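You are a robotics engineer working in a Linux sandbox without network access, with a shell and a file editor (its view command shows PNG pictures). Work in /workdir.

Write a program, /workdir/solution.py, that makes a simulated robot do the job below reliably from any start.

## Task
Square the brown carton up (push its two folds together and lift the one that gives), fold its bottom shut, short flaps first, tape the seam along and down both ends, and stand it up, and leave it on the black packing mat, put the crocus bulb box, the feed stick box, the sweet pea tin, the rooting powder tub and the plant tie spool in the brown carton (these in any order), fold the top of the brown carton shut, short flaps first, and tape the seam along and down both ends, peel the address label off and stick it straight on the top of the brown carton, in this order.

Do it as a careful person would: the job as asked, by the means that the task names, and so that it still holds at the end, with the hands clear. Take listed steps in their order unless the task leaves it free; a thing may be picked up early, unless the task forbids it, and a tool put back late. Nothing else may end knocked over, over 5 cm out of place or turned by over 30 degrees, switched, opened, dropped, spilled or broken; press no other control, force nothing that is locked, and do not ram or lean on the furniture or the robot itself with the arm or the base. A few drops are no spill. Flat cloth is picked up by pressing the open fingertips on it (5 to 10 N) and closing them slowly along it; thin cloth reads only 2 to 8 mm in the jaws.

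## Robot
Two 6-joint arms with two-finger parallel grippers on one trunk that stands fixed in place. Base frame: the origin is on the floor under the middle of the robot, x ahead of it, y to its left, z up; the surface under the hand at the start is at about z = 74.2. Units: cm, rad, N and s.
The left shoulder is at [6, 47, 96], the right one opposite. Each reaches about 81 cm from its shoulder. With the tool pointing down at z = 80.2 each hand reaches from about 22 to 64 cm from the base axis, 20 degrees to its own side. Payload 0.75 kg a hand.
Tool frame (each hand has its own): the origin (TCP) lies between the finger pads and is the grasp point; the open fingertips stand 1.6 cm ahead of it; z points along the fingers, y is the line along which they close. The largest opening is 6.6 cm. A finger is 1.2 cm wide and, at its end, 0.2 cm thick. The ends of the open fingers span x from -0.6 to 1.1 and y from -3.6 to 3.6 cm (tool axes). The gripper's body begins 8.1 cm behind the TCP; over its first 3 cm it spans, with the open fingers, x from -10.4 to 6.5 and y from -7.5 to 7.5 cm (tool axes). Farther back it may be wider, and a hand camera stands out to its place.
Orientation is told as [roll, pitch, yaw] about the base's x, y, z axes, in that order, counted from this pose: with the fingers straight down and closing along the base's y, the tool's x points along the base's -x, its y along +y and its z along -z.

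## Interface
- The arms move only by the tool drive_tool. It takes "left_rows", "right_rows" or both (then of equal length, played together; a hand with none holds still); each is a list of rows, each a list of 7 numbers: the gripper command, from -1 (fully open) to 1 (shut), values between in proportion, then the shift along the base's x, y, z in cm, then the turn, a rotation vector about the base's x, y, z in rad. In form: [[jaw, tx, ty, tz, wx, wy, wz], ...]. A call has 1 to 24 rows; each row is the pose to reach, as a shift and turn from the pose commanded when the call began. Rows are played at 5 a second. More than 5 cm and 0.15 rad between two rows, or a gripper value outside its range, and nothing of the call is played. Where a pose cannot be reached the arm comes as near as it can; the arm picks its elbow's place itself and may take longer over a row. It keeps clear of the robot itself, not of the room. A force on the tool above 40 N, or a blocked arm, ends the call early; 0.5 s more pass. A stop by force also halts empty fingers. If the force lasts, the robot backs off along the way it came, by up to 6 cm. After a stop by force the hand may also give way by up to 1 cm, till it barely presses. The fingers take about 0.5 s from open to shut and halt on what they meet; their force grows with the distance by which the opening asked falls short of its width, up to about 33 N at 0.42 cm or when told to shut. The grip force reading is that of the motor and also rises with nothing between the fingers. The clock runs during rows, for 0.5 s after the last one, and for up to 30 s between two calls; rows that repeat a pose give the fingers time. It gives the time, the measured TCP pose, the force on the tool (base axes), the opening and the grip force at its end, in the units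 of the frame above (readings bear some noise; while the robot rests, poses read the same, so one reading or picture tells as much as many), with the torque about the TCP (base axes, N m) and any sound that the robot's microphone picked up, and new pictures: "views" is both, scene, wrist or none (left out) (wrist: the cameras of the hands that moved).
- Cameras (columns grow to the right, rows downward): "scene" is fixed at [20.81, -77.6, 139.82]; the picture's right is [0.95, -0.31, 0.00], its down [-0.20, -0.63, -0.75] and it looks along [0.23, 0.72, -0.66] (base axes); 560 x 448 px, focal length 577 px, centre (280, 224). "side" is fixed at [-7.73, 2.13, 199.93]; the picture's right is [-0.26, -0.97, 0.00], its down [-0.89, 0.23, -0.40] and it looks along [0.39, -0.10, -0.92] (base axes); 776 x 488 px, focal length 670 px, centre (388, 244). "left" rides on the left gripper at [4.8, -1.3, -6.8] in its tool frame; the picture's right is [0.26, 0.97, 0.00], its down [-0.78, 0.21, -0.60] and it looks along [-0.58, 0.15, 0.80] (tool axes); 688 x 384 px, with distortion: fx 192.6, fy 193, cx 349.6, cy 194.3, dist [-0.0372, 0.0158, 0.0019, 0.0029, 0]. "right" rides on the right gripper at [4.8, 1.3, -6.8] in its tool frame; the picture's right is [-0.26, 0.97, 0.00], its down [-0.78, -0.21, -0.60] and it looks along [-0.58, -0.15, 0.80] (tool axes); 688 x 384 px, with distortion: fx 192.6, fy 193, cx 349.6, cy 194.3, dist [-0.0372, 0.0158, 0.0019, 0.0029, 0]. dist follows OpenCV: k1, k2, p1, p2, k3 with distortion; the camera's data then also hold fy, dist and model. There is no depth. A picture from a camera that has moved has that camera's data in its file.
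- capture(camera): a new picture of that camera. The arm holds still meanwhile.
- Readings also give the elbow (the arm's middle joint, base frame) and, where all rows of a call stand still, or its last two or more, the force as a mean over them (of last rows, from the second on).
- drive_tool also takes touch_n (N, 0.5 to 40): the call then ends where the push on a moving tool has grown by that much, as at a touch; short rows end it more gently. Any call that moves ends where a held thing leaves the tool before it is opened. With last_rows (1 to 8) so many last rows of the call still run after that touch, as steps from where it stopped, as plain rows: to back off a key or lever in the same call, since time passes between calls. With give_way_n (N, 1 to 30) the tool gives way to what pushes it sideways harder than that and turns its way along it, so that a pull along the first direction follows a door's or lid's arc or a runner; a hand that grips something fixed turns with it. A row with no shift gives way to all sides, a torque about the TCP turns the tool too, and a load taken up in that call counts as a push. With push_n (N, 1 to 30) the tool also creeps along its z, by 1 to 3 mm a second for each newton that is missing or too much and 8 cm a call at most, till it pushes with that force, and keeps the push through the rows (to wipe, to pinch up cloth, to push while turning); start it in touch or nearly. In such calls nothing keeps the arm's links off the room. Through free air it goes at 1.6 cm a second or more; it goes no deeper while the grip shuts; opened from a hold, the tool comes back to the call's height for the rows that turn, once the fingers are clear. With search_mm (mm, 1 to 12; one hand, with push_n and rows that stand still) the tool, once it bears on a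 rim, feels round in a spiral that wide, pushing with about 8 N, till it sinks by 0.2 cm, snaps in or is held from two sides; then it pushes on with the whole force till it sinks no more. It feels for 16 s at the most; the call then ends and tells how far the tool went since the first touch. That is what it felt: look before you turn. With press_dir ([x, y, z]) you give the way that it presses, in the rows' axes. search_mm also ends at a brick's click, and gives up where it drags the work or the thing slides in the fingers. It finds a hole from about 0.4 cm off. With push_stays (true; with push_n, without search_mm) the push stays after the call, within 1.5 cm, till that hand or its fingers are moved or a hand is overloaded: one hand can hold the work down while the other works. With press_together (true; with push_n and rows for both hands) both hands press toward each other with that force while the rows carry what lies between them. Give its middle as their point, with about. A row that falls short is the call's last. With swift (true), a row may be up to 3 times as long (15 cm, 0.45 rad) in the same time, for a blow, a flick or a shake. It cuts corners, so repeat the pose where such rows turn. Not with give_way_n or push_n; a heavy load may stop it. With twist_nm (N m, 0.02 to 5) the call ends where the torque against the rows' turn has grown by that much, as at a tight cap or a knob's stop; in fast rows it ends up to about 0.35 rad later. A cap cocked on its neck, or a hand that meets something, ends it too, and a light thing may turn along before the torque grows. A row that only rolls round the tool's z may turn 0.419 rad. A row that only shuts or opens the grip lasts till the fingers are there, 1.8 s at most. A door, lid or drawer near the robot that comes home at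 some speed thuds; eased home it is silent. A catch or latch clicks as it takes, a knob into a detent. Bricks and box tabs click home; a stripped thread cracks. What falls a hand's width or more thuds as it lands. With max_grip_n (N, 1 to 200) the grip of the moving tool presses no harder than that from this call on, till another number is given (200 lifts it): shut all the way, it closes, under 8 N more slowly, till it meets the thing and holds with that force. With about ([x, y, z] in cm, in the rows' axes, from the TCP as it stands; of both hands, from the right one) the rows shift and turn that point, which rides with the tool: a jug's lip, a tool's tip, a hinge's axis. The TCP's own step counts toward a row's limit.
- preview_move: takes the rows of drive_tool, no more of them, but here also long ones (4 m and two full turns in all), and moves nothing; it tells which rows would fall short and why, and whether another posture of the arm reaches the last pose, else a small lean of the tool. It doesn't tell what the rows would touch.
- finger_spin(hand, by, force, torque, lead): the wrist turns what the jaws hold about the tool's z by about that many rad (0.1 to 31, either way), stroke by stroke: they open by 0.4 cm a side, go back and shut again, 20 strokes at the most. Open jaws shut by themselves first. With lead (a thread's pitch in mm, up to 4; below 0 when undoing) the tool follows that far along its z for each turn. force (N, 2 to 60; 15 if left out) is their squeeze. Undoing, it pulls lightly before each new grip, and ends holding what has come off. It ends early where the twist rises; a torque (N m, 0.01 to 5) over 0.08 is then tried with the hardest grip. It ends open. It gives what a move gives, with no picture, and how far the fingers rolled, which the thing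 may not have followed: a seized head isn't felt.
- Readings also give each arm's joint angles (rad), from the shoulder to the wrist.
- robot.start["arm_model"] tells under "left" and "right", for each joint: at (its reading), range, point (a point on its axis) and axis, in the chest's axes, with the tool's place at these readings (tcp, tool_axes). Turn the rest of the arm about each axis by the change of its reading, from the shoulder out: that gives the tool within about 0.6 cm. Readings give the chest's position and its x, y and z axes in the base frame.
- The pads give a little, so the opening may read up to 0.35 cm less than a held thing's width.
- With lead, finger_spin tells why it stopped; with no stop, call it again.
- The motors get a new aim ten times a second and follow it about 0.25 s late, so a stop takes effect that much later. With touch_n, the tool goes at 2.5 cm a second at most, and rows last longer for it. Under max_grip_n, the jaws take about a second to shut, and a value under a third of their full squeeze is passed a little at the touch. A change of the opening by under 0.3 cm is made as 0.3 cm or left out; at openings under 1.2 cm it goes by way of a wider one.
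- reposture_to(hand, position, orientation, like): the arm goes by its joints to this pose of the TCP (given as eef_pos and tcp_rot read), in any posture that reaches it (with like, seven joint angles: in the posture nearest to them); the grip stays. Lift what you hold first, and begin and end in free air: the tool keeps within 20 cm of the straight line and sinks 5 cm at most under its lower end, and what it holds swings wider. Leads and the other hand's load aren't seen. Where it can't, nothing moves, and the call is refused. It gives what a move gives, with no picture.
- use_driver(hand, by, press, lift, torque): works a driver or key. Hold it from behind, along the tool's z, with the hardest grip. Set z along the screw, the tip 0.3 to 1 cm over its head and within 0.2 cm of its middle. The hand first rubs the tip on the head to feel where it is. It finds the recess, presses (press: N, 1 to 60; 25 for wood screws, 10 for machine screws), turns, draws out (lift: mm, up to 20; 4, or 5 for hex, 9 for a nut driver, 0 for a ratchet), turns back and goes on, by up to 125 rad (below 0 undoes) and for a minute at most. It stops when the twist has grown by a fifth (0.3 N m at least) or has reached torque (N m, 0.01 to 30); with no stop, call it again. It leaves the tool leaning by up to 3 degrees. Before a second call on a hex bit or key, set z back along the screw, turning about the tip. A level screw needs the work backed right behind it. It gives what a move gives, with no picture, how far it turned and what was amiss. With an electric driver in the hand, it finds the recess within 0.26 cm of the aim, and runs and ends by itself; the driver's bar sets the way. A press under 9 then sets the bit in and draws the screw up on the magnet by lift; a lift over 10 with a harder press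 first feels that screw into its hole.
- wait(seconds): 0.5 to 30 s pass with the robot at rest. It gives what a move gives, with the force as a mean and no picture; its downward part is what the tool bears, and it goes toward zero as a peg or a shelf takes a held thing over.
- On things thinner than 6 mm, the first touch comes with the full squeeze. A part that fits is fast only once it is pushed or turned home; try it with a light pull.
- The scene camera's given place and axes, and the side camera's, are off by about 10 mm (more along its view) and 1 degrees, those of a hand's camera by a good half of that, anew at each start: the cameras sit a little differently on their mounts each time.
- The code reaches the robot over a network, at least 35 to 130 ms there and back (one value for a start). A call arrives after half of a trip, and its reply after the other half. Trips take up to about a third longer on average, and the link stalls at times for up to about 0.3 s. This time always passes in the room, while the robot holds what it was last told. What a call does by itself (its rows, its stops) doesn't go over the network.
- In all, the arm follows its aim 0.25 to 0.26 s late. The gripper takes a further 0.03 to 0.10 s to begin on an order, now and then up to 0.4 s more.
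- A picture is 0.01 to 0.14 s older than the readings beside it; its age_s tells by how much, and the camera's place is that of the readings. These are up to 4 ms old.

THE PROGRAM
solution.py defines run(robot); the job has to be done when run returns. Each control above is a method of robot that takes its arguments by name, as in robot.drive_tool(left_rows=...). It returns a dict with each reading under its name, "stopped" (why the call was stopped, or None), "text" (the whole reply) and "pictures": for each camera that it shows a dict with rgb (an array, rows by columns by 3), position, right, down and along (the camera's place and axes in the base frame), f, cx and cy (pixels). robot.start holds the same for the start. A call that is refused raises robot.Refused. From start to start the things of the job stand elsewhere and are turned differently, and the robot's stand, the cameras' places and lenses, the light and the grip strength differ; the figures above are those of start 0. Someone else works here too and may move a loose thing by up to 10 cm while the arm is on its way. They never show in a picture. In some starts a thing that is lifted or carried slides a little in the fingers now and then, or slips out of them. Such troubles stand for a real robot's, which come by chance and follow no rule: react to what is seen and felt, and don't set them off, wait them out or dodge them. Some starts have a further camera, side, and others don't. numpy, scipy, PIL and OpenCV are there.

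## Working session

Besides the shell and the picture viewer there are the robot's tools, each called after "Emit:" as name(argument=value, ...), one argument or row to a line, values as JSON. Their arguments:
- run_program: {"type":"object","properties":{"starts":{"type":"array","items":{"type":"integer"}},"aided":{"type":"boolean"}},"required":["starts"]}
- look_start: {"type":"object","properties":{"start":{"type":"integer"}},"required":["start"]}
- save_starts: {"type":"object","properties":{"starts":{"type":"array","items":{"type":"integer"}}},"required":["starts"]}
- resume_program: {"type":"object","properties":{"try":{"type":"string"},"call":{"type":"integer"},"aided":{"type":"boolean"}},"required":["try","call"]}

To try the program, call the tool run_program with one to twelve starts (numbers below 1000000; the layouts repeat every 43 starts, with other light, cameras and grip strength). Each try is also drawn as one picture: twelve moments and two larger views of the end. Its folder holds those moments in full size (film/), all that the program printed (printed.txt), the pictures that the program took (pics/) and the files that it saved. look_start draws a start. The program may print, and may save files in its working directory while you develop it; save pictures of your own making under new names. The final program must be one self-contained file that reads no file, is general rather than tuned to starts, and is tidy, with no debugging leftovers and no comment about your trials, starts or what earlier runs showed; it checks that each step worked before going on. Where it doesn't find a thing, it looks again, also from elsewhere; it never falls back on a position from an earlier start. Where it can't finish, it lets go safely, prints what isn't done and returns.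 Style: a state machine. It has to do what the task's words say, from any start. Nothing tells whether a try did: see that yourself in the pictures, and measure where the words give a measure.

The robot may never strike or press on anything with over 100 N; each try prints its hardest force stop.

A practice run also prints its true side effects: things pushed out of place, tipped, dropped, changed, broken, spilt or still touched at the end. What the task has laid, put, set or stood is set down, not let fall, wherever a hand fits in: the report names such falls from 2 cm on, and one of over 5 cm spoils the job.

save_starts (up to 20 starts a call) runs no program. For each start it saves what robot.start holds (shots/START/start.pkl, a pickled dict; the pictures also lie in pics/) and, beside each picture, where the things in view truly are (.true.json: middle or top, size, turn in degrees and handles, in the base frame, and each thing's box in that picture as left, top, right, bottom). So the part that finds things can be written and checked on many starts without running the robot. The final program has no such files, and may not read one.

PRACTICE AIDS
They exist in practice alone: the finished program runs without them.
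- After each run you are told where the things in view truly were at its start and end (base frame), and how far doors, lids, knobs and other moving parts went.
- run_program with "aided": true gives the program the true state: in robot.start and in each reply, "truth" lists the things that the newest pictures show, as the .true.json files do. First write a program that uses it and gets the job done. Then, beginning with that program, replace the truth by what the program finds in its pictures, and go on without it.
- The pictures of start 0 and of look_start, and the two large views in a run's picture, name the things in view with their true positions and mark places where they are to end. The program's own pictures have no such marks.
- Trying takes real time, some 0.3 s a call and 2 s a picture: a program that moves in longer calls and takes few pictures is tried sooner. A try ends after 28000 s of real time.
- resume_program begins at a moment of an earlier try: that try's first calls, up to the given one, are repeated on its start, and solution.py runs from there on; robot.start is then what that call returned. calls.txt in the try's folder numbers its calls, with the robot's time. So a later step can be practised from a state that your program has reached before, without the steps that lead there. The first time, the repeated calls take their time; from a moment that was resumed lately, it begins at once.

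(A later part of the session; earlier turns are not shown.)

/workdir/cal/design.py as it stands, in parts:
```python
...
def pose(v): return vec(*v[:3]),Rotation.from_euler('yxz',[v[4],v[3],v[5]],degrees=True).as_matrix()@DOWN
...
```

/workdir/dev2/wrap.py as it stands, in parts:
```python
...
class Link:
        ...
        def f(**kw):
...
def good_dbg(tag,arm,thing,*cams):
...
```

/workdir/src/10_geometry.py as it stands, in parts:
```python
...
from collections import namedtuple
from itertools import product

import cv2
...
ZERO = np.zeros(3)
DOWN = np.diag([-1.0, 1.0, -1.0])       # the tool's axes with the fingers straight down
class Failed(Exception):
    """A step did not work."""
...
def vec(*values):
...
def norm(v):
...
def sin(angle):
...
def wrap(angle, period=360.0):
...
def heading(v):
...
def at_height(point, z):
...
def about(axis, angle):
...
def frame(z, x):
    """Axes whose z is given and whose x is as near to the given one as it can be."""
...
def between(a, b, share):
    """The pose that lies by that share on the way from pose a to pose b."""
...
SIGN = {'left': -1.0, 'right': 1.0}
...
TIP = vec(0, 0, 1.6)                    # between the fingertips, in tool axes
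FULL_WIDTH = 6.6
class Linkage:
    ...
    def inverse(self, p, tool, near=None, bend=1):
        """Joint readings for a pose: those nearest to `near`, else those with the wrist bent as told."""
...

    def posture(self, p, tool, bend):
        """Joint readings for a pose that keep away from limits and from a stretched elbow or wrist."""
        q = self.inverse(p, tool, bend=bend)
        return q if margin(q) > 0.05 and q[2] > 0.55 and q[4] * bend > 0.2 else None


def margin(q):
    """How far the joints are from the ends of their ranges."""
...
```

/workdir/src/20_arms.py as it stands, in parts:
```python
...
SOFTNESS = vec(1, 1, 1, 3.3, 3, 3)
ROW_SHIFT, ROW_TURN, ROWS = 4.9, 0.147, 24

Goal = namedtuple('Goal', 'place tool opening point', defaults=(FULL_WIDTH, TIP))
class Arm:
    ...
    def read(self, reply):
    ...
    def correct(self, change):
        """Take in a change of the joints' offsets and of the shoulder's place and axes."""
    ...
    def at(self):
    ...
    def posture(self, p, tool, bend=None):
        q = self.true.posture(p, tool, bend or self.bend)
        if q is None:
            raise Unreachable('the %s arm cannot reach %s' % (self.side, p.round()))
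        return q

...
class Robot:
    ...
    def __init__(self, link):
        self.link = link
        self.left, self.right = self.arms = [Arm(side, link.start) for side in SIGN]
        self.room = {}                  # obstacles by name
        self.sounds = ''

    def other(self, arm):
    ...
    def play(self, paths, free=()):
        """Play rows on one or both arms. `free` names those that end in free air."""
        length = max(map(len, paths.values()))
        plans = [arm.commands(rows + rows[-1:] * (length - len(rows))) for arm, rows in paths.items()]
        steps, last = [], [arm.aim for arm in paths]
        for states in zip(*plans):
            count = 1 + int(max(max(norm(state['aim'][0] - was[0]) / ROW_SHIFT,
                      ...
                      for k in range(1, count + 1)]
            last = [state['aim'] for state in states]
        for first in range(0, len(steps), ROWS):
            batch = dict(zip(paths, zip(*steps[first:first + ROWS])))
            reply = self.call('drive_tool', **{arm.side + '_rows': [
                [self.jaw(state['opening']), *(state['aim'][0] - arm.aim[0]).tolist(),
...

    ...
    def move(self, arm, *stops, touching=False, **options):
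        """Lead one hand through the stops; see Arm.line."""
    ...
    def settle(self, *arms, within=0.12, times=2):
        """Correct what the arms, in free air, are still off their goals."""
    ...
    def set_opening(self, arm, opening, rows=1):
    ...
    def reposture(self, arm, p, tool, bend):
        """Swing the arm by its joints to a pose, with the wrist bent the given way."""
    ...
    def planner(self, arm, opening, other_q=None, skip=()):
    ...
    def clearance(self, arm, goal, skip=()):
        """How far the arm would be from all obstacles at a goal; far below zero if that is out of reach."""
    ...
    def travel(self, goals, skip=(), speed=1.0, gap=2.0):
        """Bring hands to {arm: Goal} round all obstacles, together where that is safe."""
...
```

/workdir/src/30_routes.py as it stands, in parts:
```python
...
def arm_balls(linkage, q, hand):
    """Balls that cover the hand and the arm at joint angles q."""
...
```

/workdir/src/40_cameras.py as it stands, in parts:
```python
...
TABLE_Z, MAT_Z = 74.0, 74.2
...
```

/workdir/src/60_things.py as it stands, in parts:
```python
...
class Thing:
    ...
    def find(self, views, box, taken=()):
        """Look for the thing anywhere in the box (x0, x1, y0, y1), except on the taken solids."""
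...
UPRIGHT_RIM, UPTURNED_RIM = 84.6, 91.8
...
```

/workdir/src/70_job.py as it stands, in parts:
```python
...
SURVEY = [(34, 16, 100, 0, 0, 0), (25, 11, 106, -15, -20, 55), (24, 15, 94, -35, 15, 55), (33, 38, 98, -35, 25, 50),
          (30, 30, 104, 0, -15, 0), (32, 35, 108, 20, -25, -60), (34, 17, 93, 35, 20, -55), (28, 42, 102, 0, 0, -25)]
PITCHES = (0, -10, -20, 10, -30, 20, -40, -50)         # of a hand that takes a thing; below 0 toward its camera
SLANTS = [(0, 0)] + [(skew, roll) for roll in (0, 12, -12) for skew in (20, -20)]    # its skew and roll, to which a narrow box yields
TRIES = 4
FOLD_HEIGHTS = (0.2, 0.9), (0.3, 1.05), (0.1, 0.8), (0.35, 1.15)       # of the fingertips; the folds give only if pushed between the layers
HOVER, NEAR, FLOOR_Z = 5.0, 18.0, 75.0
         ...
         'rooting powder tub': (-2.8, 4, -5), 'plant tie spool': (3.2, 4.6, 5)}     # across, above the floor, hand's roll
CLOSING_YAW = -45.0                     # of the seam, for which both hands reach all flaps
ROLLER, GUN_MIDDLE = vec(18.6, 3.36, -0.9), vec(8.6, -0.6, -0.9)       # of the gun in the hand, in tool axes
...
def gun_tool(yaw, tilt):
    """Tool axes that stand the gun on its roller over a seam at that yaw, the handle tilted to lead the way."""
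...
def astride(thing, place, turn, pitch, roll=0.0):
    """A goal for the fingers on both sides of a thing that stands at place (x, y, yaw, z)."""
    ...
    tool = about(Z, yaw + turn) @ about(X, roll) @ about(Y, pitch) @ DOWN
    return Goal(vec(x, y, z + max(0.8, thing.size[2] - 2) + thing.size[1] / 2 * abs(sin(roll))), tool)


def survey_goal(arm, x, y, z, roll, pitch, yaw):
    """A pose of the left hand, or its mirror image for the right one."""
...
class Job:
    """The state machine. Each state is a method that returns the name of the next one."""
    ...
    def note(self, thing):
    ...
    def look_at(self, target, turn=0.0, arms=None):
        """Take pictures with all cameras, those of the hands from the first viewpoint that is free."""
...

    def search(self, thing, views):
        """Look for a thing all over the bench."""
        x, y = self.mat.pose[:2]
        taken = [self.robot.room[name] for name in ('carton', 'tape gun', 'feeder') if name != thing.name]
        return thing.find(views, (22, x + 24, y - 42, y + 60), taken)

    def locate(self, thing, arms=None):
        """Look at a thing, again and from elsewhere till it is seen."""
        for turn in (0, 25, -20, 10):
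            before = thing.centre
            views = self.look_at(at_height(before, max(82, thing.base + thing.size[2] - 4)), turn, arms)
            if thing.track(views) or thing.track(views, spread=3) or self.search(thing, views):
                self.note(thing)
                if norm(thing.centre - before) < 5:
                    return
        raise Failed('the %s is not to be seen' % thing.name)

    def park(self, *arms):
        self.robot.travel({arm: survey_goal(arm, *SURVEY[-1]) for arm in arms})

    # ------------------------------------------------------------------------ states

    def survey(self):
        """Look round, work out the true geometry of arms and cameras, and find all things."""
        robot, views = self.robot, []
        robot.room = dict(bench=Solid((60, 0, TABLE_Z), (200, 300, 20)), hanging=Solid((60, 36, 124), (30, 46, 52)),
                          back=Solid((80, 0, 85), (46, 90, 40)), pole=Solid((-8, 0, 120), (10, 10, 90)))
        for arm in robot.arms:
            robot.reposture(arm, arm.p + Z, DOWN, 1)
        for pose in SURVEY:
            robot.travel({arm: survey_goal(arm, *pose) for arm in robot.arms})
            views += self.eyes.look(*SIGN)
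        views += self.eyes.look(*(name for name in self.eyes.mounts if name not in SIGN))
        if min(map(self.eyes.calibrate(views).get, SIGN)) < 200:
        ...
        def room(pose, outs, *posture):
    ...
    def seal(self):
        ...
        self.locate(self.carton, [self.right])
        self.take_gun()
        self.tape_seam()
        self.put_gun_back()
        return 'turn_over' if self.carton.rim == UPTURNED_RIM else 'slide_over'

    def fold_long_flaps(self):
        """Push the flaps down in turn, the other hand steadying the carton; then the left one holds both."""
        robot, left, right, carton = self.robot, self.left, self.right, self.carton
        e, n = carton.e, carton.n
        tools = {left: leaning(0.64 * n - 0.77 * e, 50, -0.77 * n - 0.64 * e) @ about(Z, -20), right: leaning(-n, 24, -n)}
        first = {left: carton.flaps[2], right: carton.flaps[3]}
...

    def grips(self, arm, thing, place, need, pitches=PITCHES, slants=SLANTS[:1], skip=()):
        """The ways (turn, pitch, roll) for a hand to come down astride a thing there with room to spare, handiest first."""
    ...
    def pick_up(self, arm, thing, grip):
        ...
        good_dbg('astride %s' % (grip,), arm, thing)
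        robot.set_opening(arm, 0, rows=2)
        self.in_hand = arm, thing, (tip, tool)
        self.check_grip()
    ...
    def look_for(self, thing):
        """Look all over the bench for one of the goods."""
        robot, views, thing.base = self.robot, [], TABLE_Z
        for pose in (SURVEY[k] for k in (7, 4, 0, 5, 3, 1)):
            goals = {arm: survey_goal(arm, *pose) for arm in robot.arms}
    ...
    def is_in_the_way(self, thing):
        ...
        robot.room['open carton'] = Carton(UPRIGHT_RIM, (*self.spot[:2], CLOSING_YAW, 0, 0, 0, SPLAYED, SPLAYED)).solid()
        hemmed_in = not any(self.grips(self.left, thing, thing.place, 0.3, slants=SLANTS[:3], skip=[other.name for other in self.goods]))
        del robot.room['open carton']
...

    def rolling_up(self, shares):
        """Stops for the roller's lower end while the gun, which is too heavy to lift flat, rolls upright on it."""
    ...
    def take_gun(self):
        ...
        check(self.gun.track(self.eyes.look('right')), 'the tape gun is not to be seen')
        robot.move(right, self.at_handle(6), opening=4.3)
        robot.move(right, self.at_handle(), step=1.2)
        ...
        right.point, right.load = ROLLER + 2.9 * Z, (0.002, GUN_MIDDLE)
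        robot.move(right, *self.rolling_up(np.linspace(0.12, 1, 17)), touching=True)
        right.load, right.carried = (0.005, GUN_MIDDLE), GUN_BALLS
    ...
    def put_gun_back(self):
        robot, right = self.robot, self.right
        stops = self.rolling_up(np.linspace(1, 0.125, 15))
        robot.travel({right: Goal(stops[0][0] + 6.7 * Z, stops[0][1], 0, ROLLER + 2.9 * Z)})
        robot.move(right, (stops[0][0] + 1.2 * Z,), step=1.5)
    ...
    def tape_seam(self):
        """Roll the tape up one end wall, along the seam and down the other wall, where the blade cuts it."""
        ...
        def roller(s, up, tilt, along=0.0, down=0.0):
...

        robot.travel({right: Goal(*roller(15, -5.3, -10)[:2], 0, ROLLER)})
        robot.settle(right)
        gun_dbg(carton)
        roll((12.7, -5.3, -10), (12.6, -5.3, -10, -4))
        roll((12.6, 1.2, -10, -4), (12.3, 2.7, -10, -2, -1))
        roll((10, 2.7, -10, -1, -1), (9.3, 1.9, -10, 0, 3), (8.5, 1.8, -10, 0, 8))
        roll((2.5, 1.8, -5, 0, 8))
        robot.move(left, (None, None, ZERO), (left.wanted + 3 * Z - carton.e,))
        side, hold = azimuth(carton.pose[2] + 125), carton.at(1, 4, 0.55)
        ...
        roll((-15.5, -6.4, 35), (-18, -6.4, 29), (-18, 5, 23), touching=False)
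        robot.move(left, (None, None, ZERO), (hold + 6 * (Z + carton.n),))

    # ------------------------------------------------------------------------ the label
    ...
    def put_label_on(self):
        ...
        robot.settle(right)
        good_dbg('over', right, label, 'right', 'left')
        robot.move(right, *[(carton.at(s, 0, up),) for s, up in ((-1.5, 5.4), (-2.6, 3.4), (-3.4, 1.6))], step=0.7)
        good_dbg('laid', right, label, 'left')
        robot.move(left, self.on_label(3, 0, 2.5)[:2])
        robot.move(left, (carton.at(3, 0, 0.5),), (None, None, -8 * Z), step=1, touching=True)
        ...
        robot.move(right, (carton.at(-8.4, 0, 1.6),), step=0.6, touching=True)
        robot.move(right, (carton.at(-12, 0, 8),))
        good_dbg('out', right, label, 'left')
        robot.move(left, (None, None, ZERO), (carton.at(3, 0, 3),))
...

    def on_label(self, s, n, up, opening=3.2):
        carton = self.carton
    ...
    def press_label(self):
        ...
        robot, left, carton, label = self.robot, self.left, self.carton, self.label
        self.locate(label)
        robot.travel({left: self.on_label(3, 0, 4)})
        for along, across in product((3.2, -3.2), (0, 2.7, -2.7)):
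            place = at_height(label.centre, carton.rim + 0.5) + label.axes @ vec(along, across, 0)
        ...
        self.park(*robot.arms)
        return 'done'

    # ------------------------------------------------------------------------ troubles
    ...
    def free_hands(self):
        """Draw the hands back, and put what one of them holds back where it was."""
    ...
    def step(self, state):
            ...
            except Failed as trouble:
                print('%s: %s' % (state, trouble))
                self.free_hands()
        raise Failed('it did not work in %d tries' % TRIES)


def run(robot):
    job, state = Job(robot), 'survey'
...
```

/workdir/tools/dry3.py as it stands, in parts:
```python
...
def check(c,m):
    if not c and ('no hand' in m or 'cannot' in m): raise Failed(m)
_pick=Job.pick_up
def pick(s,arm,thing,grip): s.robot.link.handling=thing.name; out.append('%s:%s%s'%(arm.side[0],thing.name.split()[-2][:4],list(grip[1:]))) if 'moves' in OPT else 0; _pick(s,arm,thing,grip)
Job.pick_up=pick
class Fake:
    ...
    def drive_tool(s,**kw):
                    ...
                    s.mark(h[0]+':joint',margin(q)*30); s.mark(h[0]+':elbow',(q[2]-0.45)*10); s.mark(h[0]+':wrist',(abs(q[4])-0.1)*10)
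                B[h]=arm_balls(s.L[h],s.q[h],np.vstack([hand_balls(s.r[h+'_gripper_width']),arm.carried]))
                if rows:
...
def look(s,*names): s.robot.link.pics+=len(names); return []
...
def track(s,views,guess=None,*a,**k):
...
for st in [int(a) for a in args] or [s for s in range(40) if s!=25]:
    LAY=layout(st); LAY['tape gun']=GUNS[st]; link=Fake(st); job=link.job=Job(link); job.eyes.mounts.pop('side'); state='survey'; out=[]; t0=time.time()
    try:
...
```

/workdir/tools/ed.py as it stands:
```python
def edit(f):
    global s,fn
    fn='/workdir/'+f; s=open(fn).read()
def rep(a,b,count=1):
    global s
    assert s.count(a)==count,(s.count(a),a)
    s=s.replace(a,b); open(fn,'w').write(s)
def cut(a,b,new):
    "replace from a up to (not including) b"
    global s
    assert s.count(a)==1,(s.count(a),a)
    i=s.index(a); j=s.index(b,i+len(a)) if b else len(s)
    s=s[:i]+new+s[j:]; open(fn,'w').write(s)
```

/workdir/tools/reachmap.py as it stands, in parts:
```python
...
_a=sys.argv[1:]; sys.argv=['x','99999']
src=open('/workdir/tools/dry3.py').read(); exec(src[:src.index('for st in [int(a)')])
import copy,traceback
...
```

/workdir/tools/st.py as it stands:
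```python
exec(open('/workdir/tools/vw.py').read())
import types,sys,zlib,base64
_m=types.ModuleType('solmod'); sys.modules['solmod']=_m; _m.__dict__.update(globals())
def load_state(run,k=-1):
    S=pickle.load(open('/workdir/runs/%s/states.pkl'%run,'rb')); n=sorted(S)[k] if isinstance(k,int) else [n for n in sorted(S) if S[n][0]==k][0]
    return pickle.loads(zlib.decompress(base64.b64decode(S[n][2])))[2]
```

```bash
cd /workdir && cat > tmp/e.py <<'E'
exec(open('/workdir/tools/ed.py').read())
edit('src/10_geometry.py')
rep('''    def posture(self, p, tool, bend):
        """Joint readings for a pose that keep away from limits and from a stretched elbow or wrist."""
        q = self.inverse(p, tool, bend=bend)
        return q if margin(q) > 0.05 and q[2] > 0.55 and q[4] * bend > 0.2 else None
''','''    def posture(self, p, tool, bend, spare=0.05):
        """Joint readings for a pose that keep away from limits and from a stretched elbow or wrist."""
        q = self.inverse(p, tool, bend=bend)
        return q if margin(q) > spare and q[2] > 0.35 + 4 * spare and q[4] * bend > 0.05 + 3 * spare else None
''')
edit('src/20_arms.py')
rep('''self.true.posture(p, tool, bend or self.bend)''','''self.true.posture(p, tool, bend or self.bend, spare=0.012)''')
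edit('tools/dry3.py')
rep('''arm_balls(s.L[h],s.q[h],np''','''arm_balls(arm.true,s.q[h],np''')
rep('''out.append('%s:%s%s'%(arm.side[0],thing.name.split()[-2][:4],list(grip[1:]))) if 'moves' in OPT else 0;''','''out.append('%s:%s%s%s'%(arm.side[0],thing.name.split()[-2][:4],list(grip),thing.pose.round())) if 'moves' in OPT and (OPT['moves']=='1' or thing.period and (grip[0]%180 or grip[2])) else 0;''')
rep('''job.eyes.mounts.pop('side'); state='survey'; out=[]''','''job.eyes.mounts.pop('side'); state='survey'; rng=np.random.default_rng(st+1000*int(OPT.get('rand',0))); [a.correct(np.r_[rng.normal(size=6)*[.015,.007,.005,.05,.03,.04],np.zeros(6)]) for a in job.robot.arms if 'rand' in OPT]; out=[]''')
E
python3 tmp/e.py; time ./dry goods=1 moves=2 stop=fold_short_flaps gap=-5
```

```text
2 l:stic[-20, -50, 0][ 60.  23. -48.]
6 l:pea[200, 0, 12][53.  9. 77.]
8 l:pea[20, -30, 12][ 62.   8. -88.]
10 l:pea[-20, -20, 0][ 49.   8. -41.]
12 l:pea[-20, -50, 0][ 51.   7. -36.]
14 l:pea[200, -10, 0][53.  8. 63.]
17 l:pea[-20, -30, 0][60. 11. 23.]
19 l:pea[-20, -20, 0][55. 10. 48.]
26 l:stic[20, 0, 0][ 41.  21. -88.]
28 l:pea[20, -50, 0][ 57.  16. -88.]
31 l:stic[200, -30, 12][62.  7. 82.]
34 l:stic[20, -10, 12][ 40.  18. -87.]
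38 r:pea[-20, -40, 0][57.  1. 62.]
real	3m45.410s
user	7m7.110s
sys	0m0.296s
```

```bash
cd /workdir && cat > tmp/x2.py <<'E'
_pu=Job.pick_up
def _pick2(s,arm,thing,grip):
    if thing.period and (grip[0]%180 or grip[2]):
        R=s.robot; o=[]
        for skew,roll in ((0,0),(0,10),(0,20),(0,30),(10,0),(10,10),(20,0)):
            best=(-99,'')
            for sk,ro,pitch,turn in product({skew,-skew},{roll,-roll},PITCHES+(30,-60),(0,180)):
                tip,tool=astride(thing,thing.place,turn+sk,pitch,ro)[:2]; c=[]
                for up in (0.6,HOVER):
                    q=arm.true.posture(tip+up*Z-tool@TIP,tool,1,0.02)
                    if q is None: c.append((-99,'')); continue
                    names=[n for n in R.room if n!=thing.name]; d=R.planner(arm,6.6,skip=(thing.name,)).clearance([q])[0,:-1]; c.append((round(d.min(),1),names[d.argmin()][:5]+'%d'%pitch))
                best=max(best,min(c))
            o.append('%d/%d:%s'%(skew,roll,'%.1f %s'%best if best[0]>-99 else '-'))
        print('  ',arm.side[0],thing.name[:5],thing.pose.round(),'flat' if s.carton.flat else 'open',s.mat.pose[:2],' | '.join(o))
    _pu(s,arm,thing,grip)
Job.pick_up=_pick2
E
export OMP_NUM_THREADS=1; python3 tools/dry3.py 2 6 8 10 12 14 17 goods=1 stop=fold_short_flaps gap=-5 x=tmp/x2.py > tmp/r1.txt & python3 tools/dry3.py 19 26 28 31 34 38 goods=1 stop=fold_short_flaps gap=-5 x=tmp/x2.py > tmp/r2.txt; wait; cat tmp/r1.txt tmp/r2.txt
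```

```text
   l feed  [ 60.  23. -48.] open [ 43.5 -17. ] 0/0:0.0 plant-40 | 0/10:0.8 rooti-40 | 0/20:0.7 table10 | 0/30:0.5 table20 | 10/0:0.6 rooti-40 | 10/10:0.6 rooti-50 | 20/0:1.0 table-50
2 t380 n209 p48
   l sweet [53.  9. 77.] flat [ 38.5 -22. ] 0/0:-0.3 plant-60 | 0/10:1.0 table10 | 0/20:0.8 table20 | 0/30:0.6 table20 | 10/0:-0.5 plant-60 | 10/10:1.0 table20 | 20/0:0.3 table-60
6 t333 n182 p46
   l sweet [ 62.   8. -88.] open [43.5 -7. ] 0/0:- | 0/10:0.5 rooti-40 | 0/20:0.8 table20 | 0/30:0.6 table30 | 10/0:-1.7 rooti-50 | 10/10:0.9 table30 | 20/0:0.3 rooti-40
8 t282 n147 p43
   l sweet [ 49.   8. -41.] open [ 38.5 -17. ] 0/0:0.2 carto0 | 0/10:1.0 table20 | 0/20:0.8 table20 | 0/30:0.5 table30 | 10/0:0.8 rooti-50 | 10/10:1.0 table20 | 20/0:1.1 table30
10 t284 n148 p43
   l sweet [ 51.   7. -36.] open [ 43.5 -17. ] 0/0:0.2 carto-60 | 0/10:1.0 carto-10 | 0/20:0.8 table20 | 0/30:0.6 table10 | 10/0:0.3 table-60 | 10/10:1.0 table10 | 20/0:1.0 table-50
12 t321 n171 p45
   l sweet [53.  8. 63.] open [ 43.5 -17. ] 0/0:- | 0/10:1.0 table20 | 0/20:0.8 table20 | 0/30:0.6 table20 | 10/0:1.2 table20 | 10/10:1.0 table20 | 20/0:1.2 table20
14 t333 n172 p45
   l sweet [60. 11. 23.] open [ 43.5 -22. ] 0/0:- | 0/10:1.0 table20 | 0/20:0.8 table20 | 0/30:0.6 table30 | 10/0:1.1 table30 | 10/10:1.0 table20 | 20/0:1.2 table20
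17 t288 n150 p43
   l sweet [55. 10. 48.] open [ 38.5 -22. ] 0/0:- | 0/10:1.0 table20 | 0/20:0.8 table20 | 0/30:0.6 table20 | 10/0:- | 10/10:1.0 table20 | 20/0:1.2 table20
19 t332 n172 p45
   l feed  [ 41.  21. -88.] open [38.5 -7. ] 0/0:0.9 crocu-20 | 0/10:0.5 sweet10 | 0/20:0.1 sweet0 | 0/30:-0.2 sweet30 | 10/0:1.0 sweet-10 | 10/10:0.9 table30 | 20/0:1.1 sweet0
26 t259 n136 p42
   l sweet [ 57.  16. -88.] open [ 43.5 -17. ] 0/0:1.2 table0 | 0/10:1.0 table10 | 0/20:0.8 table20 | 0/30:0.6 table30 | 10/0:1.2 table0 | 10/10:1.0 table10 | 20/0:1.2 table0
28 t336 n183 p46
   l feed  [62.  7. 82.] flat [43.5 -7. ] 0/0:- | 0/10:- | 0/20:0.7 table30 | 0/30:0.5 table20 | 10/0:- | 10/10:0.8 table-40 | 20/0:0.7 plant-50
31 t324 n172 p45
   l feed  [ 40.  18. -87.] open [ 38.5 -12. ] 0/0:0.0 crocu20 | 0/10:0.7 crocu0 | 0/20:0.7 table30 | 0/30:0.5 table20 | 10/0:0.3 crocu30 | 10/10:0.8 crocu20 | 20/0:0.7 crocu30
34 t303 n161 p44
   r sweet [57.  1. 62.] flat [38.5 -7. ] 0/0:-0.4 feede-40 | 0/10:0.9 table30 | 0/20:0.7 table30 | 0/30:0.5 table-40 | 10/0:1.1 table30 | 10/10:0.9 table-40 | 20/0:1.1 table-30
38 t303 n160 p44
```

```bash
cd /workdir && ls runs | grep -E '^10[23]'; for d in runs/102*; do tail -5 $d/calls.txt | cut -c1-200; tail -6 $d/log.txt 2>/dev/null | cut -c1-250; tail -3 $d/printed.txt | cut -c1-250; done; tail -4 runs/104_start22/log.txt | cut -c1-300
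```

```text
102_start9
103_start13
103_start19
103_start2
103_start27
103_start4
103_start6
550 981.9 s drive_tool
551 983.9 s drive_tool
552 985.0 s drive_tool
553 986.2 s drive_tool
554 988.2 s drive_tool
  #554 REACH right row 7 (row 7: the arm is stretched; short by 0.3 cm and 0.017 rad)
Traceback Failed an arm was stopped (out of reach) [('step', 1916), ('free_hands', 1907), ('bend_right_wrist', 1734), ('travel', 421), ('play', 338)]
end #554 t988 real 1723
seal: the left arm cannot reach [ 46. -12.  96.]
  #230 heard snap
Traceback Failed a call was refused (it found no way there; nothing moved) [('step', 1940), ('free_hands', 1925), ('put_gun_back', 1796), ('bend_right_wrist', 1760), ('reposture', 397), ('call', 315)]
end #238 t441 real 532
```

```bash
cd /workdir && tail -14 runs/102_start9/log.txt | cut -c1-330; tail -14 runs/102_start9/calls.txt | tr '\n' ';'; echo; sed -n '/^seal: the left arm cannot reach \[ 47/,$p' runs/104_start22/log.txt | cut -c1-200 | tail -24 | grep -v 'true'; python3 - <<'E'
exec(open('/workdir/tools/st.py').read())
np.set_printoptions(precision=2,suppress=True,linewidth=200)
j=load_state('104_start22',1); a=j.right
for b,t in {1: DOWN, -1: about(X, 20) @ frame(-Z, X)}.items(): print(b,a.true.posture(vec(36,-48,95),t,b))
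E
```

```text
541 965.9 s drive_tool;542 966.0 s capture;543 967.4 s drive_tool;544 969.0 s drive_tool;545 970.0 s drive_tool;546 972.4 s drive_tool;547 973.6 s drive_tool;548 973.8 s capture;549 975.0 s drive_tool;550 981.9 s drive_tool;551 983.9 s drive_tool;552 985.0 s drive_tool;553 986.2 s drive_tool;554 988.2 s drive_tool;
seal: the left arm cannot reach [ 47. -11.  97.]
#187 see carton [ 40.7 -17.  -41.5  -3.4  90.   90.  110.   98.1] q1.4 moved 0.3 carton off [-0.4 -0.5  0.5]_[ 45.1 -11.3  86.8] y139 t90 bbf90 bw87 fbf90 lbf95 lw92 rbf91 rw92
#190 right down l[-1.3 -1.   0. ] F[-7  6  2] w0.0 r[-0.4 -0.  -0.2] F[-3  1 16] w6.5 _[ 45.3 -11.   86.8] y139 t90 bbf90 bw87 fbf90 lbf95 lw92 rbf91 rw92
#191 down l[-1.8 -0.7 -0.5] F[ 0 -5 14] w0.0 r[-0.4  0.  -0.2] F[-3  0 16] w6.5 _[ 45.3 -11.   86.8] y139 t90 bbf90 bw87 fbf90 lbf95 lw92 rbf91 rw92
#195 held l[0.2 0.3 0.5] F[-1  7 17] w6.6 r[ 0.3  0.3 -0.2] F[ 0  0 -3] w6.5 _[ 46.5 -11.7  86.8] y139 t90 bbf90 bw87 fbf90 lbf95 rbf91 rtf0 rw92
#199 see carton [ 42.4 -17.6 -42.4  -1.6  90.   90.   90.   90. ] q1.6 moved 2.8 carton off [-0.8 -0.5  1.4]_[ 46.5 -11.7  86.8] y139 t90 bbf90 bw87 fbf90 lbf95 rbf91 rtf0 rw92
#203 see tape gun [ 63.2 -59.4  -6.7] q1.6 moved 0.6 None
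#208 gun l[0.1 0.2 0.4] F[ 0  2 18] w6.6 r[ 0.1  0.  -0. ] F[ 5 -2  1] w2.6 _[ 46.5 -11.7  86.8] y139 t90 bbf90 bw87 fbf90 lbf95 rbf91 rw92
#211 up l[0.1 0.1 0.4] F[ 0  2 18] w6.6 r[-0.2 -0.1 -1. ] F[ 1  0 -8] w2.2 _[ 46.5 -11.7  86.8] y139 t90 bbf90 bw87 fbf90 lbf95 rbf91 rw92
seal: the left arm cannot reach [ 46. -12.  96.]
  #230 heard snap
Traceback Failed a call was refused (it found no way there; nothing moved) [('step', 1940), ('free_hands', 1925), ('put_gun_back', 1796), ('bend_right_wrist', 1760), ('reposture', 397), ('call', 315)]
end #238 t441 real 532
1 [-0.03 -0.12  2.08 -0.03  1.2  -0.02]
-1 [-0.25 -0.07  2.07 -2.81 -1.22 -0.38]tail: cannot open 'runs/102_start9/log.txt' for reading: No such file or directory
```

```bash
cd /workdir && tail -12 runs/102_start9/printed.txt | cut -c1-330; tail -8 runs/104_start22/calls.txt; python3 - <<'E'
import cv2,glob
im=cv2.imread('/workdir/runs/104_start22/film.png'); print(im.shape); f=sorted(glob.glob('/workdir/runs/104_start22/film/*')); print(f[-4:])
E
```

```text
#516 see carton [44.4  4.6 15.9  2.4 90.  90.  90.  90. ] q1.7 moved 2.5 carton off [-0.1  0.   0.1]_[46.4 -2.8 79.4] y-164 t90 btf90 bw87 ftf90 ltf95 rtf91 rw92
== #516 t924 put_label_on
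#520 see label [ 66.1 -17.3  -0.7] q1.7 moved 0.1 None
#530 pinched r [ 0.3 -0.1  0.7] w0.00 
#534 peeled r [-0.2  0.2 -0.7] w0.00 
#540 over r [0.  0.1 0.1] w0.00 
#542 laid r [-0.1 -0.1  0.1] w0.00 
#548 out r [ 0.2  0.1 -0.6] w1.30 
put_label_on: the controller broke the call off; the robot may have moved
  #554 REACH right row 7 (row 7: the arm is stretched; short by 0.3 cm and 0.017 rad)
Traceback Failed an arm was stopped (out of reach) [('step', 1916), ('free_hands', 1907), ('bend_right_wrist', 1734), ('travel', 421), ('play', 338)]
end #554 t988 real 1723
231 426.3 s drive_tool
232 431.7 s drive_tool
233 433.4 s drive_tool
234 435.0 s drive_tool
235 436.6 s drive_tool
236 437.9 s drive_tool
237 439.9 s drive_tool
238 441.1 s wait
(1000, 1280, 3)
['/workdir/runs/104_start22/film/08_358s.png', '/workdir/runs/104_start22/film/09_395s.png', '/workdir/runs/104_start22/film/10_402s.png', '/workdir/runs/104_start22/film/11_441s.png']
```

```bash
cd /workdir && ls runs/104_start27/pics | tail -32 | grep png | tr '\n' ' '; python3 - <<'E'
import cv2,glob,numpy as np
f=sorted(glob.glob('/workdir/runs/104_start27/pics/*.png'))[-16:]
ims=[cv2.resize(cv2.imread(x),(500,300)) for x in [f[i] for i in (1,3,4,5,6,7,9,13,14)]]
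cv2.imwrite('/workdir/tmp/a.png',np.vstack([np.hstack(ims[i:i+3]) for i in (0,3,6)])); print([x[-14:] for x in f])
E
```

```text
664_scene.png 665_right.png 666_left.png 676_right.png 679_right.png 680_scene.png 683_right.png 684_left.png 686_left.png 692_left.png 698_scene.png 699_right.png 700_left.png 709_scene.png 710_right.png 711_left.png ['/664_scene.png', '/665_right.png', 's/666_left.png', '/676_right.png', '/679_right.png', '/680_scene.png', '/683_right.png', 's/684_left.png', 's/686_left.png', 's/692_left.png', '/698_scene.png', '/699_right.png', 's/700_left.png', '/709_scene.png', '/710_right.png', 's/711_left.png']
```

View /workdir/tmp/a.png

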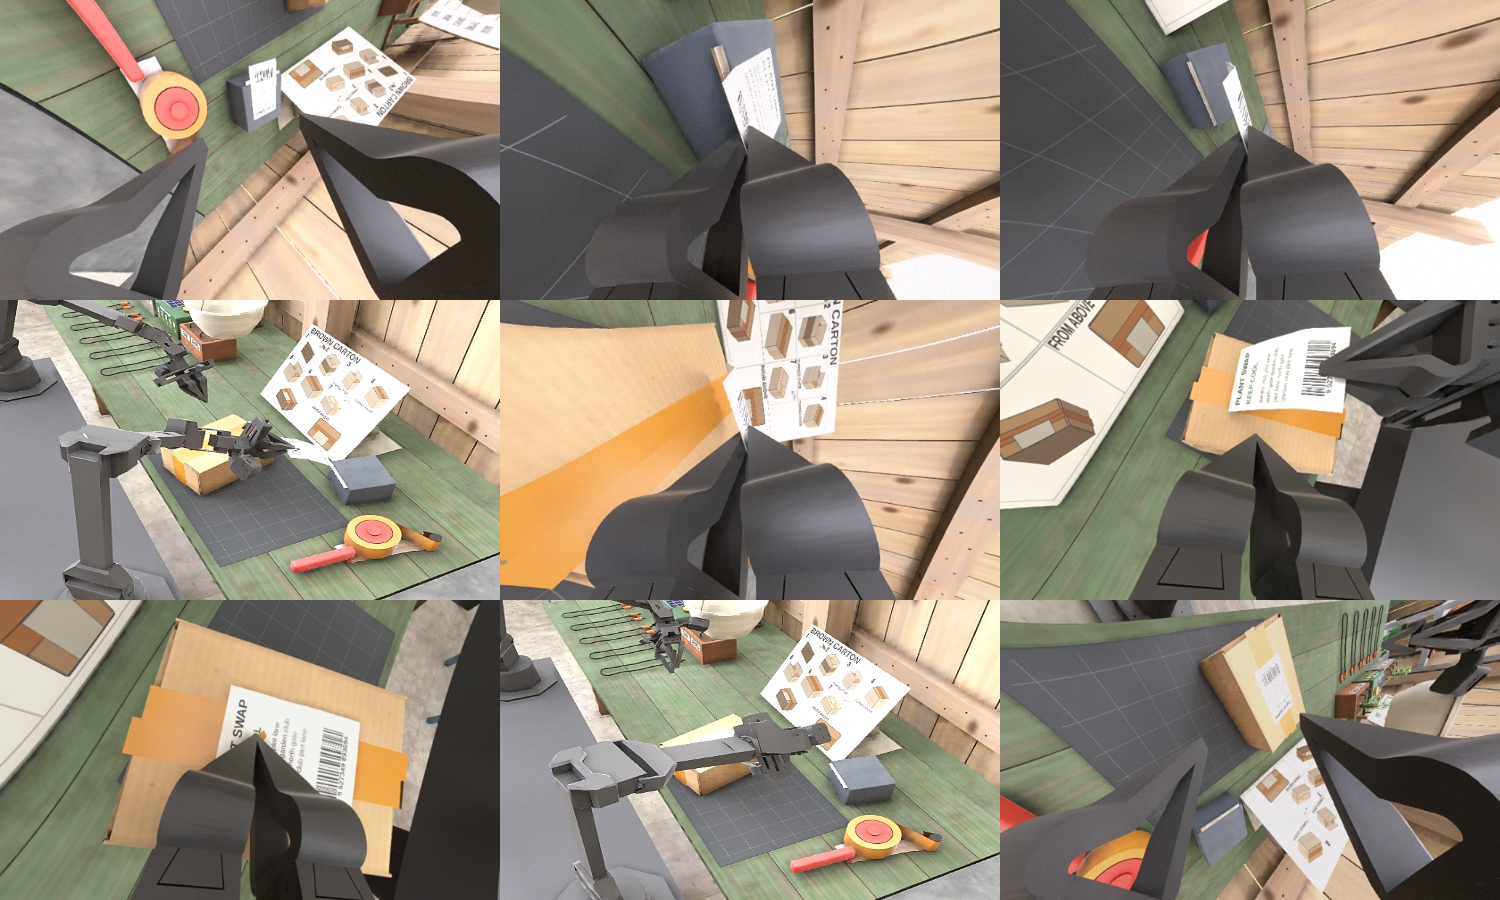

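```bash
cd /workdir && cat > tmp/e.py <<'E'
exec(open('/workdir/tools/ed.py').read())
edit('src/20_arms.py')
rep('''ROW_SHIFT, ROW_TURN, ROWS = 4.9, 0.147, 24
''','''ROW_SHIFT, ROW_TURN = 4.9, 0.147
''')
rep('''        self.sounds = ''
''','''        self.rows_per_call = 24
        self.sounds = ''
''')
rep('''        for first in range(0, len(steps), ROWS):
            batch = dict(zip(paths, zip(*steps[first:first + ROWS])))
''','''        for first in range(0, len(steps), self.rows_per_call):
            batch = dict(zip(paths, zip(*steps[first:first + self.rows_per_call])))
''')
edit('src/70_job.py')
cut('''SLANTS = ''','''FOLD_HEIGHTS''','''ROLLS = (0, 10, -10, 18, -18)           # of that hand; a low box yields to it
TRIES = 6
''')
cut('''SLOTS = ''','''CLOSING_YAW''','''SLOTS = {'feed stick box': (3.4, 0.2, 16), 'crocus bulb box': (-3.0, 0.55, -12), 'sweet pea tin': (3.7, 2.75, 10),
         'rooting powder tub': (-2.8, 4.2, -5), 'plant tie spool': (3.2, 4.8, 5)}     # across, above the floor, hand's roll
''')
rep('''z + max(0.8, thing.size[2] - 2) + thing.size[1] / 2 * abs(sin(roll))), tool)''','''z + max(0.8, thing.size[2] - 2, 0.3 + FULL_WIDTH / 2 * abs(sin(roll)))), tool)''')
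cut('''    def search(self, thing, views):''','''    def park(''','''    def search(self, thing, views):
        """Look for a thing all over the bench."""
        x, y = self.mat.pose[:2]
        taken = [self.robot.room[name] for name in ('carton', 'tape gun', 'feeder') if name != thing.name]
        return thing.find(views, (22, x + 24, y - 42, y + 60), taken)

    def see(self, thing, views):
        """Look for a thing where it was, then round there, then anywhere."""
        seen = thing.track(views) or thing.track(views, spread=3) or self.search(thing, views)
        self.note(thing)
        return seen

    def locate(self, thing, arms=None):
        """Look at a thing, again and from elsewhere till it is seen."""
        for turn in (0, 25, -20, 10):
            before = thing.centre
            views = self.look_at(at_height(before, max(82, thing.base + thing.size[2] - 4)), turn, arms)
            if self.see(thing, views) and norm(thing.centre - before) < 5:
                return
        raise Failed('the %s is not to be seen' % thing.name)

''')
cut('''    def grips(self''','''        robot.set_opening(arm, 0, rows=2)
        self.in_hand = arm''','''    def grips(self, arm, thing, place, need, pitches=PITCHES, rolls=(0,), skip=()):
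        """The ways (turn, pitch, roll) for a hand to come down astride a thing there with room to spare, handiest first."""
        ahead = heading(place[:2] - arm.true.shoulder[:2])
        turns = sorted(range(0, 360, 180 if thing.period else 30), key=lambda turn: abs(wrap(place[2] + turn - ahead)))
        for roll, pitch, turn in product(rolls if thing.period else (0,), pitches, turns):
            tip, tool = astride(thing, place, turn, pitch, roll)[:2]
            if all(self.robot.clearance(arm, Goal(tip + up * Z, tool), (thing.name, *skip)) > need for up in (0.6, HOVER)):
                yield turn, pitch, roll

    def plan(self, arm, thing, places):
        """A grip on the thing, and the first of the places where it can be set down with that grip; or None."""
        for need in (0.9, 0.4, 0):
            tried = set()
            for grip in self.grips(arm, thing, thing.place, need, rolls=ROLLS):
                for place in () if grip[1] in tried else places:
                    for release in self.grips(arm, thing, place, need, grip[1:2]):
                        return grip, place, release
                tried.add(grip[1])

    def hover_over(self, arm, thing, grip):
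        """Bring the hand over a thing, with its camera looking at a slant, and see that the thing is still there."""
        robot, before = self.robot, thing.pose
        tip, tool = astride(thing, thing.place, *grip)[:2]
        goals = [Goal(tip + HOVER * Z + share * max(0, 3 + 0.15 * grip[1]) * np.cross(tool[:, 1], -Z), tool) for share in (1, 0.5, 0)]
        robot.travel({arm: next((goal for goal in goals if robot.clearance(arm, goal) > 0.8), goals[-1])})
        views = self.eyes.look(arm.side)
        if not (thing.track(views) or thing.track(views + self.eyes.look(*(name for name in self.eyes.mounts if name != arm.side)))):
            self.look_for(thing)
            raise Failed('the %s is not where it was' % thing.name)
        self.note(thing)
        check(norm((thing.pose - before) * [1, 1, 0.1]) < 2.5, 'the %s has moved' % thing.name)

    def pick_up(self, arm, thing, grip):
        """Look at the thing from just above, take it and lift it."""
        robot = self.robot
        self.hover_over(arm, thing, grip)
        tip, tool = astride(thing, thing.place, *grip)[:2]
        robot.move(arm, (tip + 4 * Z, tool), (tip + 3 * Z,))
        robot.settle(arm)
        robot.move(arm, (tip,), step=1)
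        robot.settle(arm, within=0.35, times=1)
        good_dbg('astride %s' % (grip,), arm, thing)
        check(arm.at[2] - tip[2] < 1, 'a finger has landed on the %s' % thing.name)
''')
cut('''        robot, views, thing.base = self.robot, [], TABLE_Z
''','''        raise Failed('the %s is not to be seen' % thing.name)

    def keep_out''','''        robot, views = self.robot, []
        for pose in (SURVEY[k] for k in (7, 4, 0, 5, 3, 1)):
            goals = {arm: survey_goal(arm, *pose) for arm in robot.arms}
            robot.travel({arm: goal for arm, goal in goals.items() if robot.clearance(arm, goal) > 2})
            views += self.eyes.look(*(SIGN if views else self.eyes.mounts))
            for thing.base in sorted({thing.base, TABLE_Z}, reverse=True) if len(views) > 5 else ():
                if self.see(thing, views):
                    return
''')
rep('''self.grips(self.left, thing, thing.place, 0.3, slants=SLANTS[:3], skip''','''self.grips(self.left, thing, thing.place, 0.3, rolls=ROLLS[:3], skip''')
# the gun
rep('''        self.take_gun()
        self.tape_seam()
        self.put_gun_back()
        return 'turn_over' if self.carton.rim == UPTURNED_RIM else 'slide_over'
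''','''        self.take_gun()
        self.tape_seam()
        return 'put_gun_away'

    def put_gun_away(self):
        if self.in_hand:
            self.robot.move(self.left, (None, None, ZERO), (self.left.wanted + 6 * self.carton.n + 5 * Z,))
            self.put_gun_back()
        return 'turn_over' if self.carton.rim == UPTURNED_RIM else 'slide_over'
''')
rep('''        robot.move(left, (None, None, ZERO), (hold + 6 * (Z + carton.n),))
''','''        check('snap' in robot.sounds, 'the tape is not cut')
''')
rep('''        robot.travel({right: Goal(*roller(15, -5.3, -10)[:2], 0, ROLLER)})
''','''        robot.sounds = ''
        robot.travel({right: Goal(*roller(15, -5.3, -10)[:2], 0, ROLLER)})
''')
rep('''        roll((12.6, 1.2, -10, -4), (12.3, 2.7, -10, -2, -1))
        roll((10, 2.7, -10, -1, -1), (9.3, 1.9, -10, 0, 3), (8.5, 1.8, -10, 0, 8))
        roll((2.5, 1.8, -5, 0, 8))
''','''        for up in (3, 4, 5):
            roll((12.6, 1.2, -10, -4), (12.3, up, -10, -2, -1))
            roll((10.2, up - 0.1, -10, -1, -1))
            if right.width < 2.3:
                break
        roll((9.4, 1.9, -10, 0, 3), (8.5, 1.8, -10, 0, 8), (2.5, 1.8, -5, 0, 8))
        check(right.width < 2.3 and norm(right.at - right.wanted) < 2, 'the roller does not get round the corner')
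''')
cut('''    def rolling_up(self, shares):''','''        robot.move(right, self.at_handle(6), opening=4.3)''','''    def rolling_up(self):
        """Stops for the roller's lower end while the gun, which is too heavy to lift flat, rolls upright on it."""
        lying, upright = frame(-Z, self.gun.axes[:, 0]), gun_tool(CLOSING_YAW, 10)
        shares = np.linspace(self.handle_roll() / 87, 1, 16)
        tools = [between((ZERO, lying), (ZERO, upright), share)[1] for share in shares]
        aside = np.clip(35 + self.gun.pose[1] - self.carton.pose[1], 0, 6) * np.clip(4 * (shares - shares[0]), 0, 1)
        return [(at_height(self.gun.pose, TABLE_Z + 0.1 + 1.2 * norm(tool[:2, 2])) - way * Y, tool)
                for tool, way in zip(tools, aside)]

    def handle_roll(self):
        """By how much the hand must roll at the gun's handle for the forearm to stay within its range."""
        def spare(roll):
            return min(0.05, margin(self.right.true.inverse(*self.at_handle(roll=roll), bend=-1)))
        return max((10.5, 12, 14, 16, 18), key=spare)

    def at_handle(self, up=0.0, ahead=0.0, roll=None):
        axes, roll = self.gun.axes, (roll or self.handle_roll()) + 0.3 * up
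        return at_height(self.gun.pose, 76 + up) + axes @ vec(ahead - 18.6, 3.36, 0), axes @ about(X, roll) @ frame(-Z, X)

    def bend_right_wrist(self, bend):
        """Swing the wrist over to its other bend, at a place with free air all round."""
        tools = {1: DOWN, -1: about(X, 20) @ frame(-Z, X)}
        for place in (vec(36, -48, 95), vec(34, -54, 98), vec(38, -52, 101)):
            if self.right.bend != bend:
                self.robot.travel({self.right: Goal(place, tools[-bend], self.right.opening, ZERO)})
                with suppress(Failed):
                    self.robot.reposture(self.right, place, tools[bend], bend)
        check(self.right.bend == bend, 'the right wrist does not swing over')

    def hover_over_gun(self):
        for up in (17, 21, 15, 19):
            before = self.gun.pose
            self.robot.travel({self.right: Goal(*self.at_handle(up, 4), FULL_WIDTH, ZERO)})
            views = self.eyes.look('right')
            seen = self.gun.track(views) or self.see(self.gun, views + self.eyes.look('scene'))
            self.note(self.gun)
            if seen and norm((self.gun.pose - before) * [1, 1, 0.2]) < 3:
                return
        raise Failed('the tape gun is not to be seen')

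    def take_gun(self):
        robot, right = self.robot, self.right
        self.bend_right_wrist(-1)
        self.hover_over_gun()
''')
rep('''*self.rolling_up(np.linspace(0.12, 1, 17)), touching''','''*self.rolling_up(), touching''')
rep('''        stops = self.rolling_up(np.linspace(1, 0.125, 15))
''','''        stops = self.rolling_up()[::-1]
''')
# the label
rep('''        good_dbg('over', right, label, 'right', 'left')
''','''        good_dbg('over', right, label, 'right', 'left')
        check(not label.track(self.eyes.look('scene')), 'the label is still on its feeder')
        robot.rows_per_call = 8
''')
cut('''        robot.move(right, (carton.at(-12, 0, 8),))
''','''    def on_label(''','''        robot.move(right, (carton.at(-12, 0, 8),), (carton.at(-14, -5, 14),))
        good_dbg('out', right, label, 'left')
        label.pose, label.base = carton.pose[:3].copy(), carton.rim + 0.4 - label.size[2]
        return 'press_label'

''')
cut('''        self.locate(label)
        robot.travel({left: self.on_label(3, 0, 4)})
''','''        return 'done'
''','''        robot.move(left, (None, None, ZERO), (left.wanted + 2 * Z,))
        robot.move(left, self.on_label(3, 0, 3)[:2], opening=3.2)
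        before = label.centre
        for along, across in product((3.2, -3.2), (0, 2.7, -2.7)):
            place = at_height(before, carton.rim + 0.5) + label.axes @ vec(along, across, 0)
            robot.move(left, (place + 2 * Z,), (place,), (None, None, -8 * Z), step=1.5, touching=True)
            robot.move(left, (None, None, ZERO), (place + 2.5 * Z,), step=1.5)
            good_dbg('dab', left, label)
        self.locate(label, [left])
        check(norm(label.centre - before) < 1.3, 'the label is not pressed down all over')
        check(abs(wrap(label.pose[2] - carton.pose[2], 180)) < 8, 'the label is not straight')
''')
rep('''                print('%s: %s' % (state, trouble))
                self.free_hands()
''','''                print('%s: %s' % (state, trouble))
            for _ in range(2):
                with suppress(Failed):
                    self.free_hands()
                    break
''')
rep('''            self.note(thing)
        self.bend_right_wrist(1)
''','''            self.note(thing)
        if self.label.base == TABLE_Z:
            self.bend_right_wrist(1)
''')
edit('src/10_geometry.py')
rep('''from itertools import product
''','''from contextlib import suppress
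from itertools import product
''')
E
python3 tmp/e.py; cat tools/base.py | head -20; sed -i "s/^    if not c and ('no hand' in m or 'cannot' in m): raise Failed(m)/    if not c and ('no hand' in m or 'cannot' in m or 'swing' in m): raise Failed(m)/" tools/dry3.py; time ./dry rand=1 gap=-0.3 moves=2
```

```text
import os; os.environ['OMP_NUM_THREADS']=os.environ['OPENBLAS_NUM_THREADS']='1'
import glob,os,sys,pickle,json,time
for _f in sorted(glob.glob('/workdir/src/*.py')): exec(compile(open(_f).read(),_f,'exec'))
np.set_printoptions(suppress=True,linewidth=200,precision=2)
0 FAIL square_up the fold did not give [205]
1 FAIL square_up the fold did not give [205]
2 FAIL square_up the fold did not give [205]
3 FAIL square_up the fold did not give [205]
4 FAIL square_up the fold did not give [205]
5 FAIL square_up the fold did not give [205]
6 FAIL square_up the fold did not give [205]
7 FAIL square_up the fold did not give [205]
8 l:pea[0, -20, 18][ 62.   8. -88.] FAIL square_up the fold did not give [205]
9 FAIL square_up the fold did not give [205]
10 FAIL square_up the fold did not give [205]
11 FAIL square_up the fold did not give [205]
12 FAIL square_up the fold did not give [205]
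13 FAIL square_up the fold did not give [205]
14 FAIL square_up the fold did not give [205]
15 FAIL square_up the fold did not give [205]
16 FAIL square_up the fold did not give [205]
17 FAIL square_up the fold did not give [205]
18 FAIL square_up the fold did not give [205]
19 FAIL square_up the fold did not give [205]
20 FAIL square_up the fold did not give [205]
21 FAIL square_up the fold did not give [205]
22 FAIL square_up the fold did not give [205]
23 FAIL square_up the fold did not give [205]
24 FAIL square_up the fold did not give [205]
26 FAIL square_up the fold did not give [205]
27 FAIL square_up the fold did not give [205]
28 FAIL square_up the fold did not give [205]
29 FAIL square_up the fold did not give [205]
30 FAIL square_up the fold did not give [205]
31 l:stic[180, -30, 18][62.  7. 82.] FAIL square_up the fold did not give [205]
32 FAIL square_up the fold did not give [205]
33 FAIL square_up the fold did not give [205]
34 FAIL square_up the fold did not give [205]
35 FAIL square_up the fold did not give [205]
36 FAIL square_up the fold did not give [205]
37 FAIL square_up the fold did not give [205]
38 r:pea[0, -30, -10][57.  1. 62.] FAIL square_up the fold did not give [205]
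39 FAIL square_up the fold did not give [205]
real	0m37.659s
user	1m13.471s
sys	0m0.333s
```

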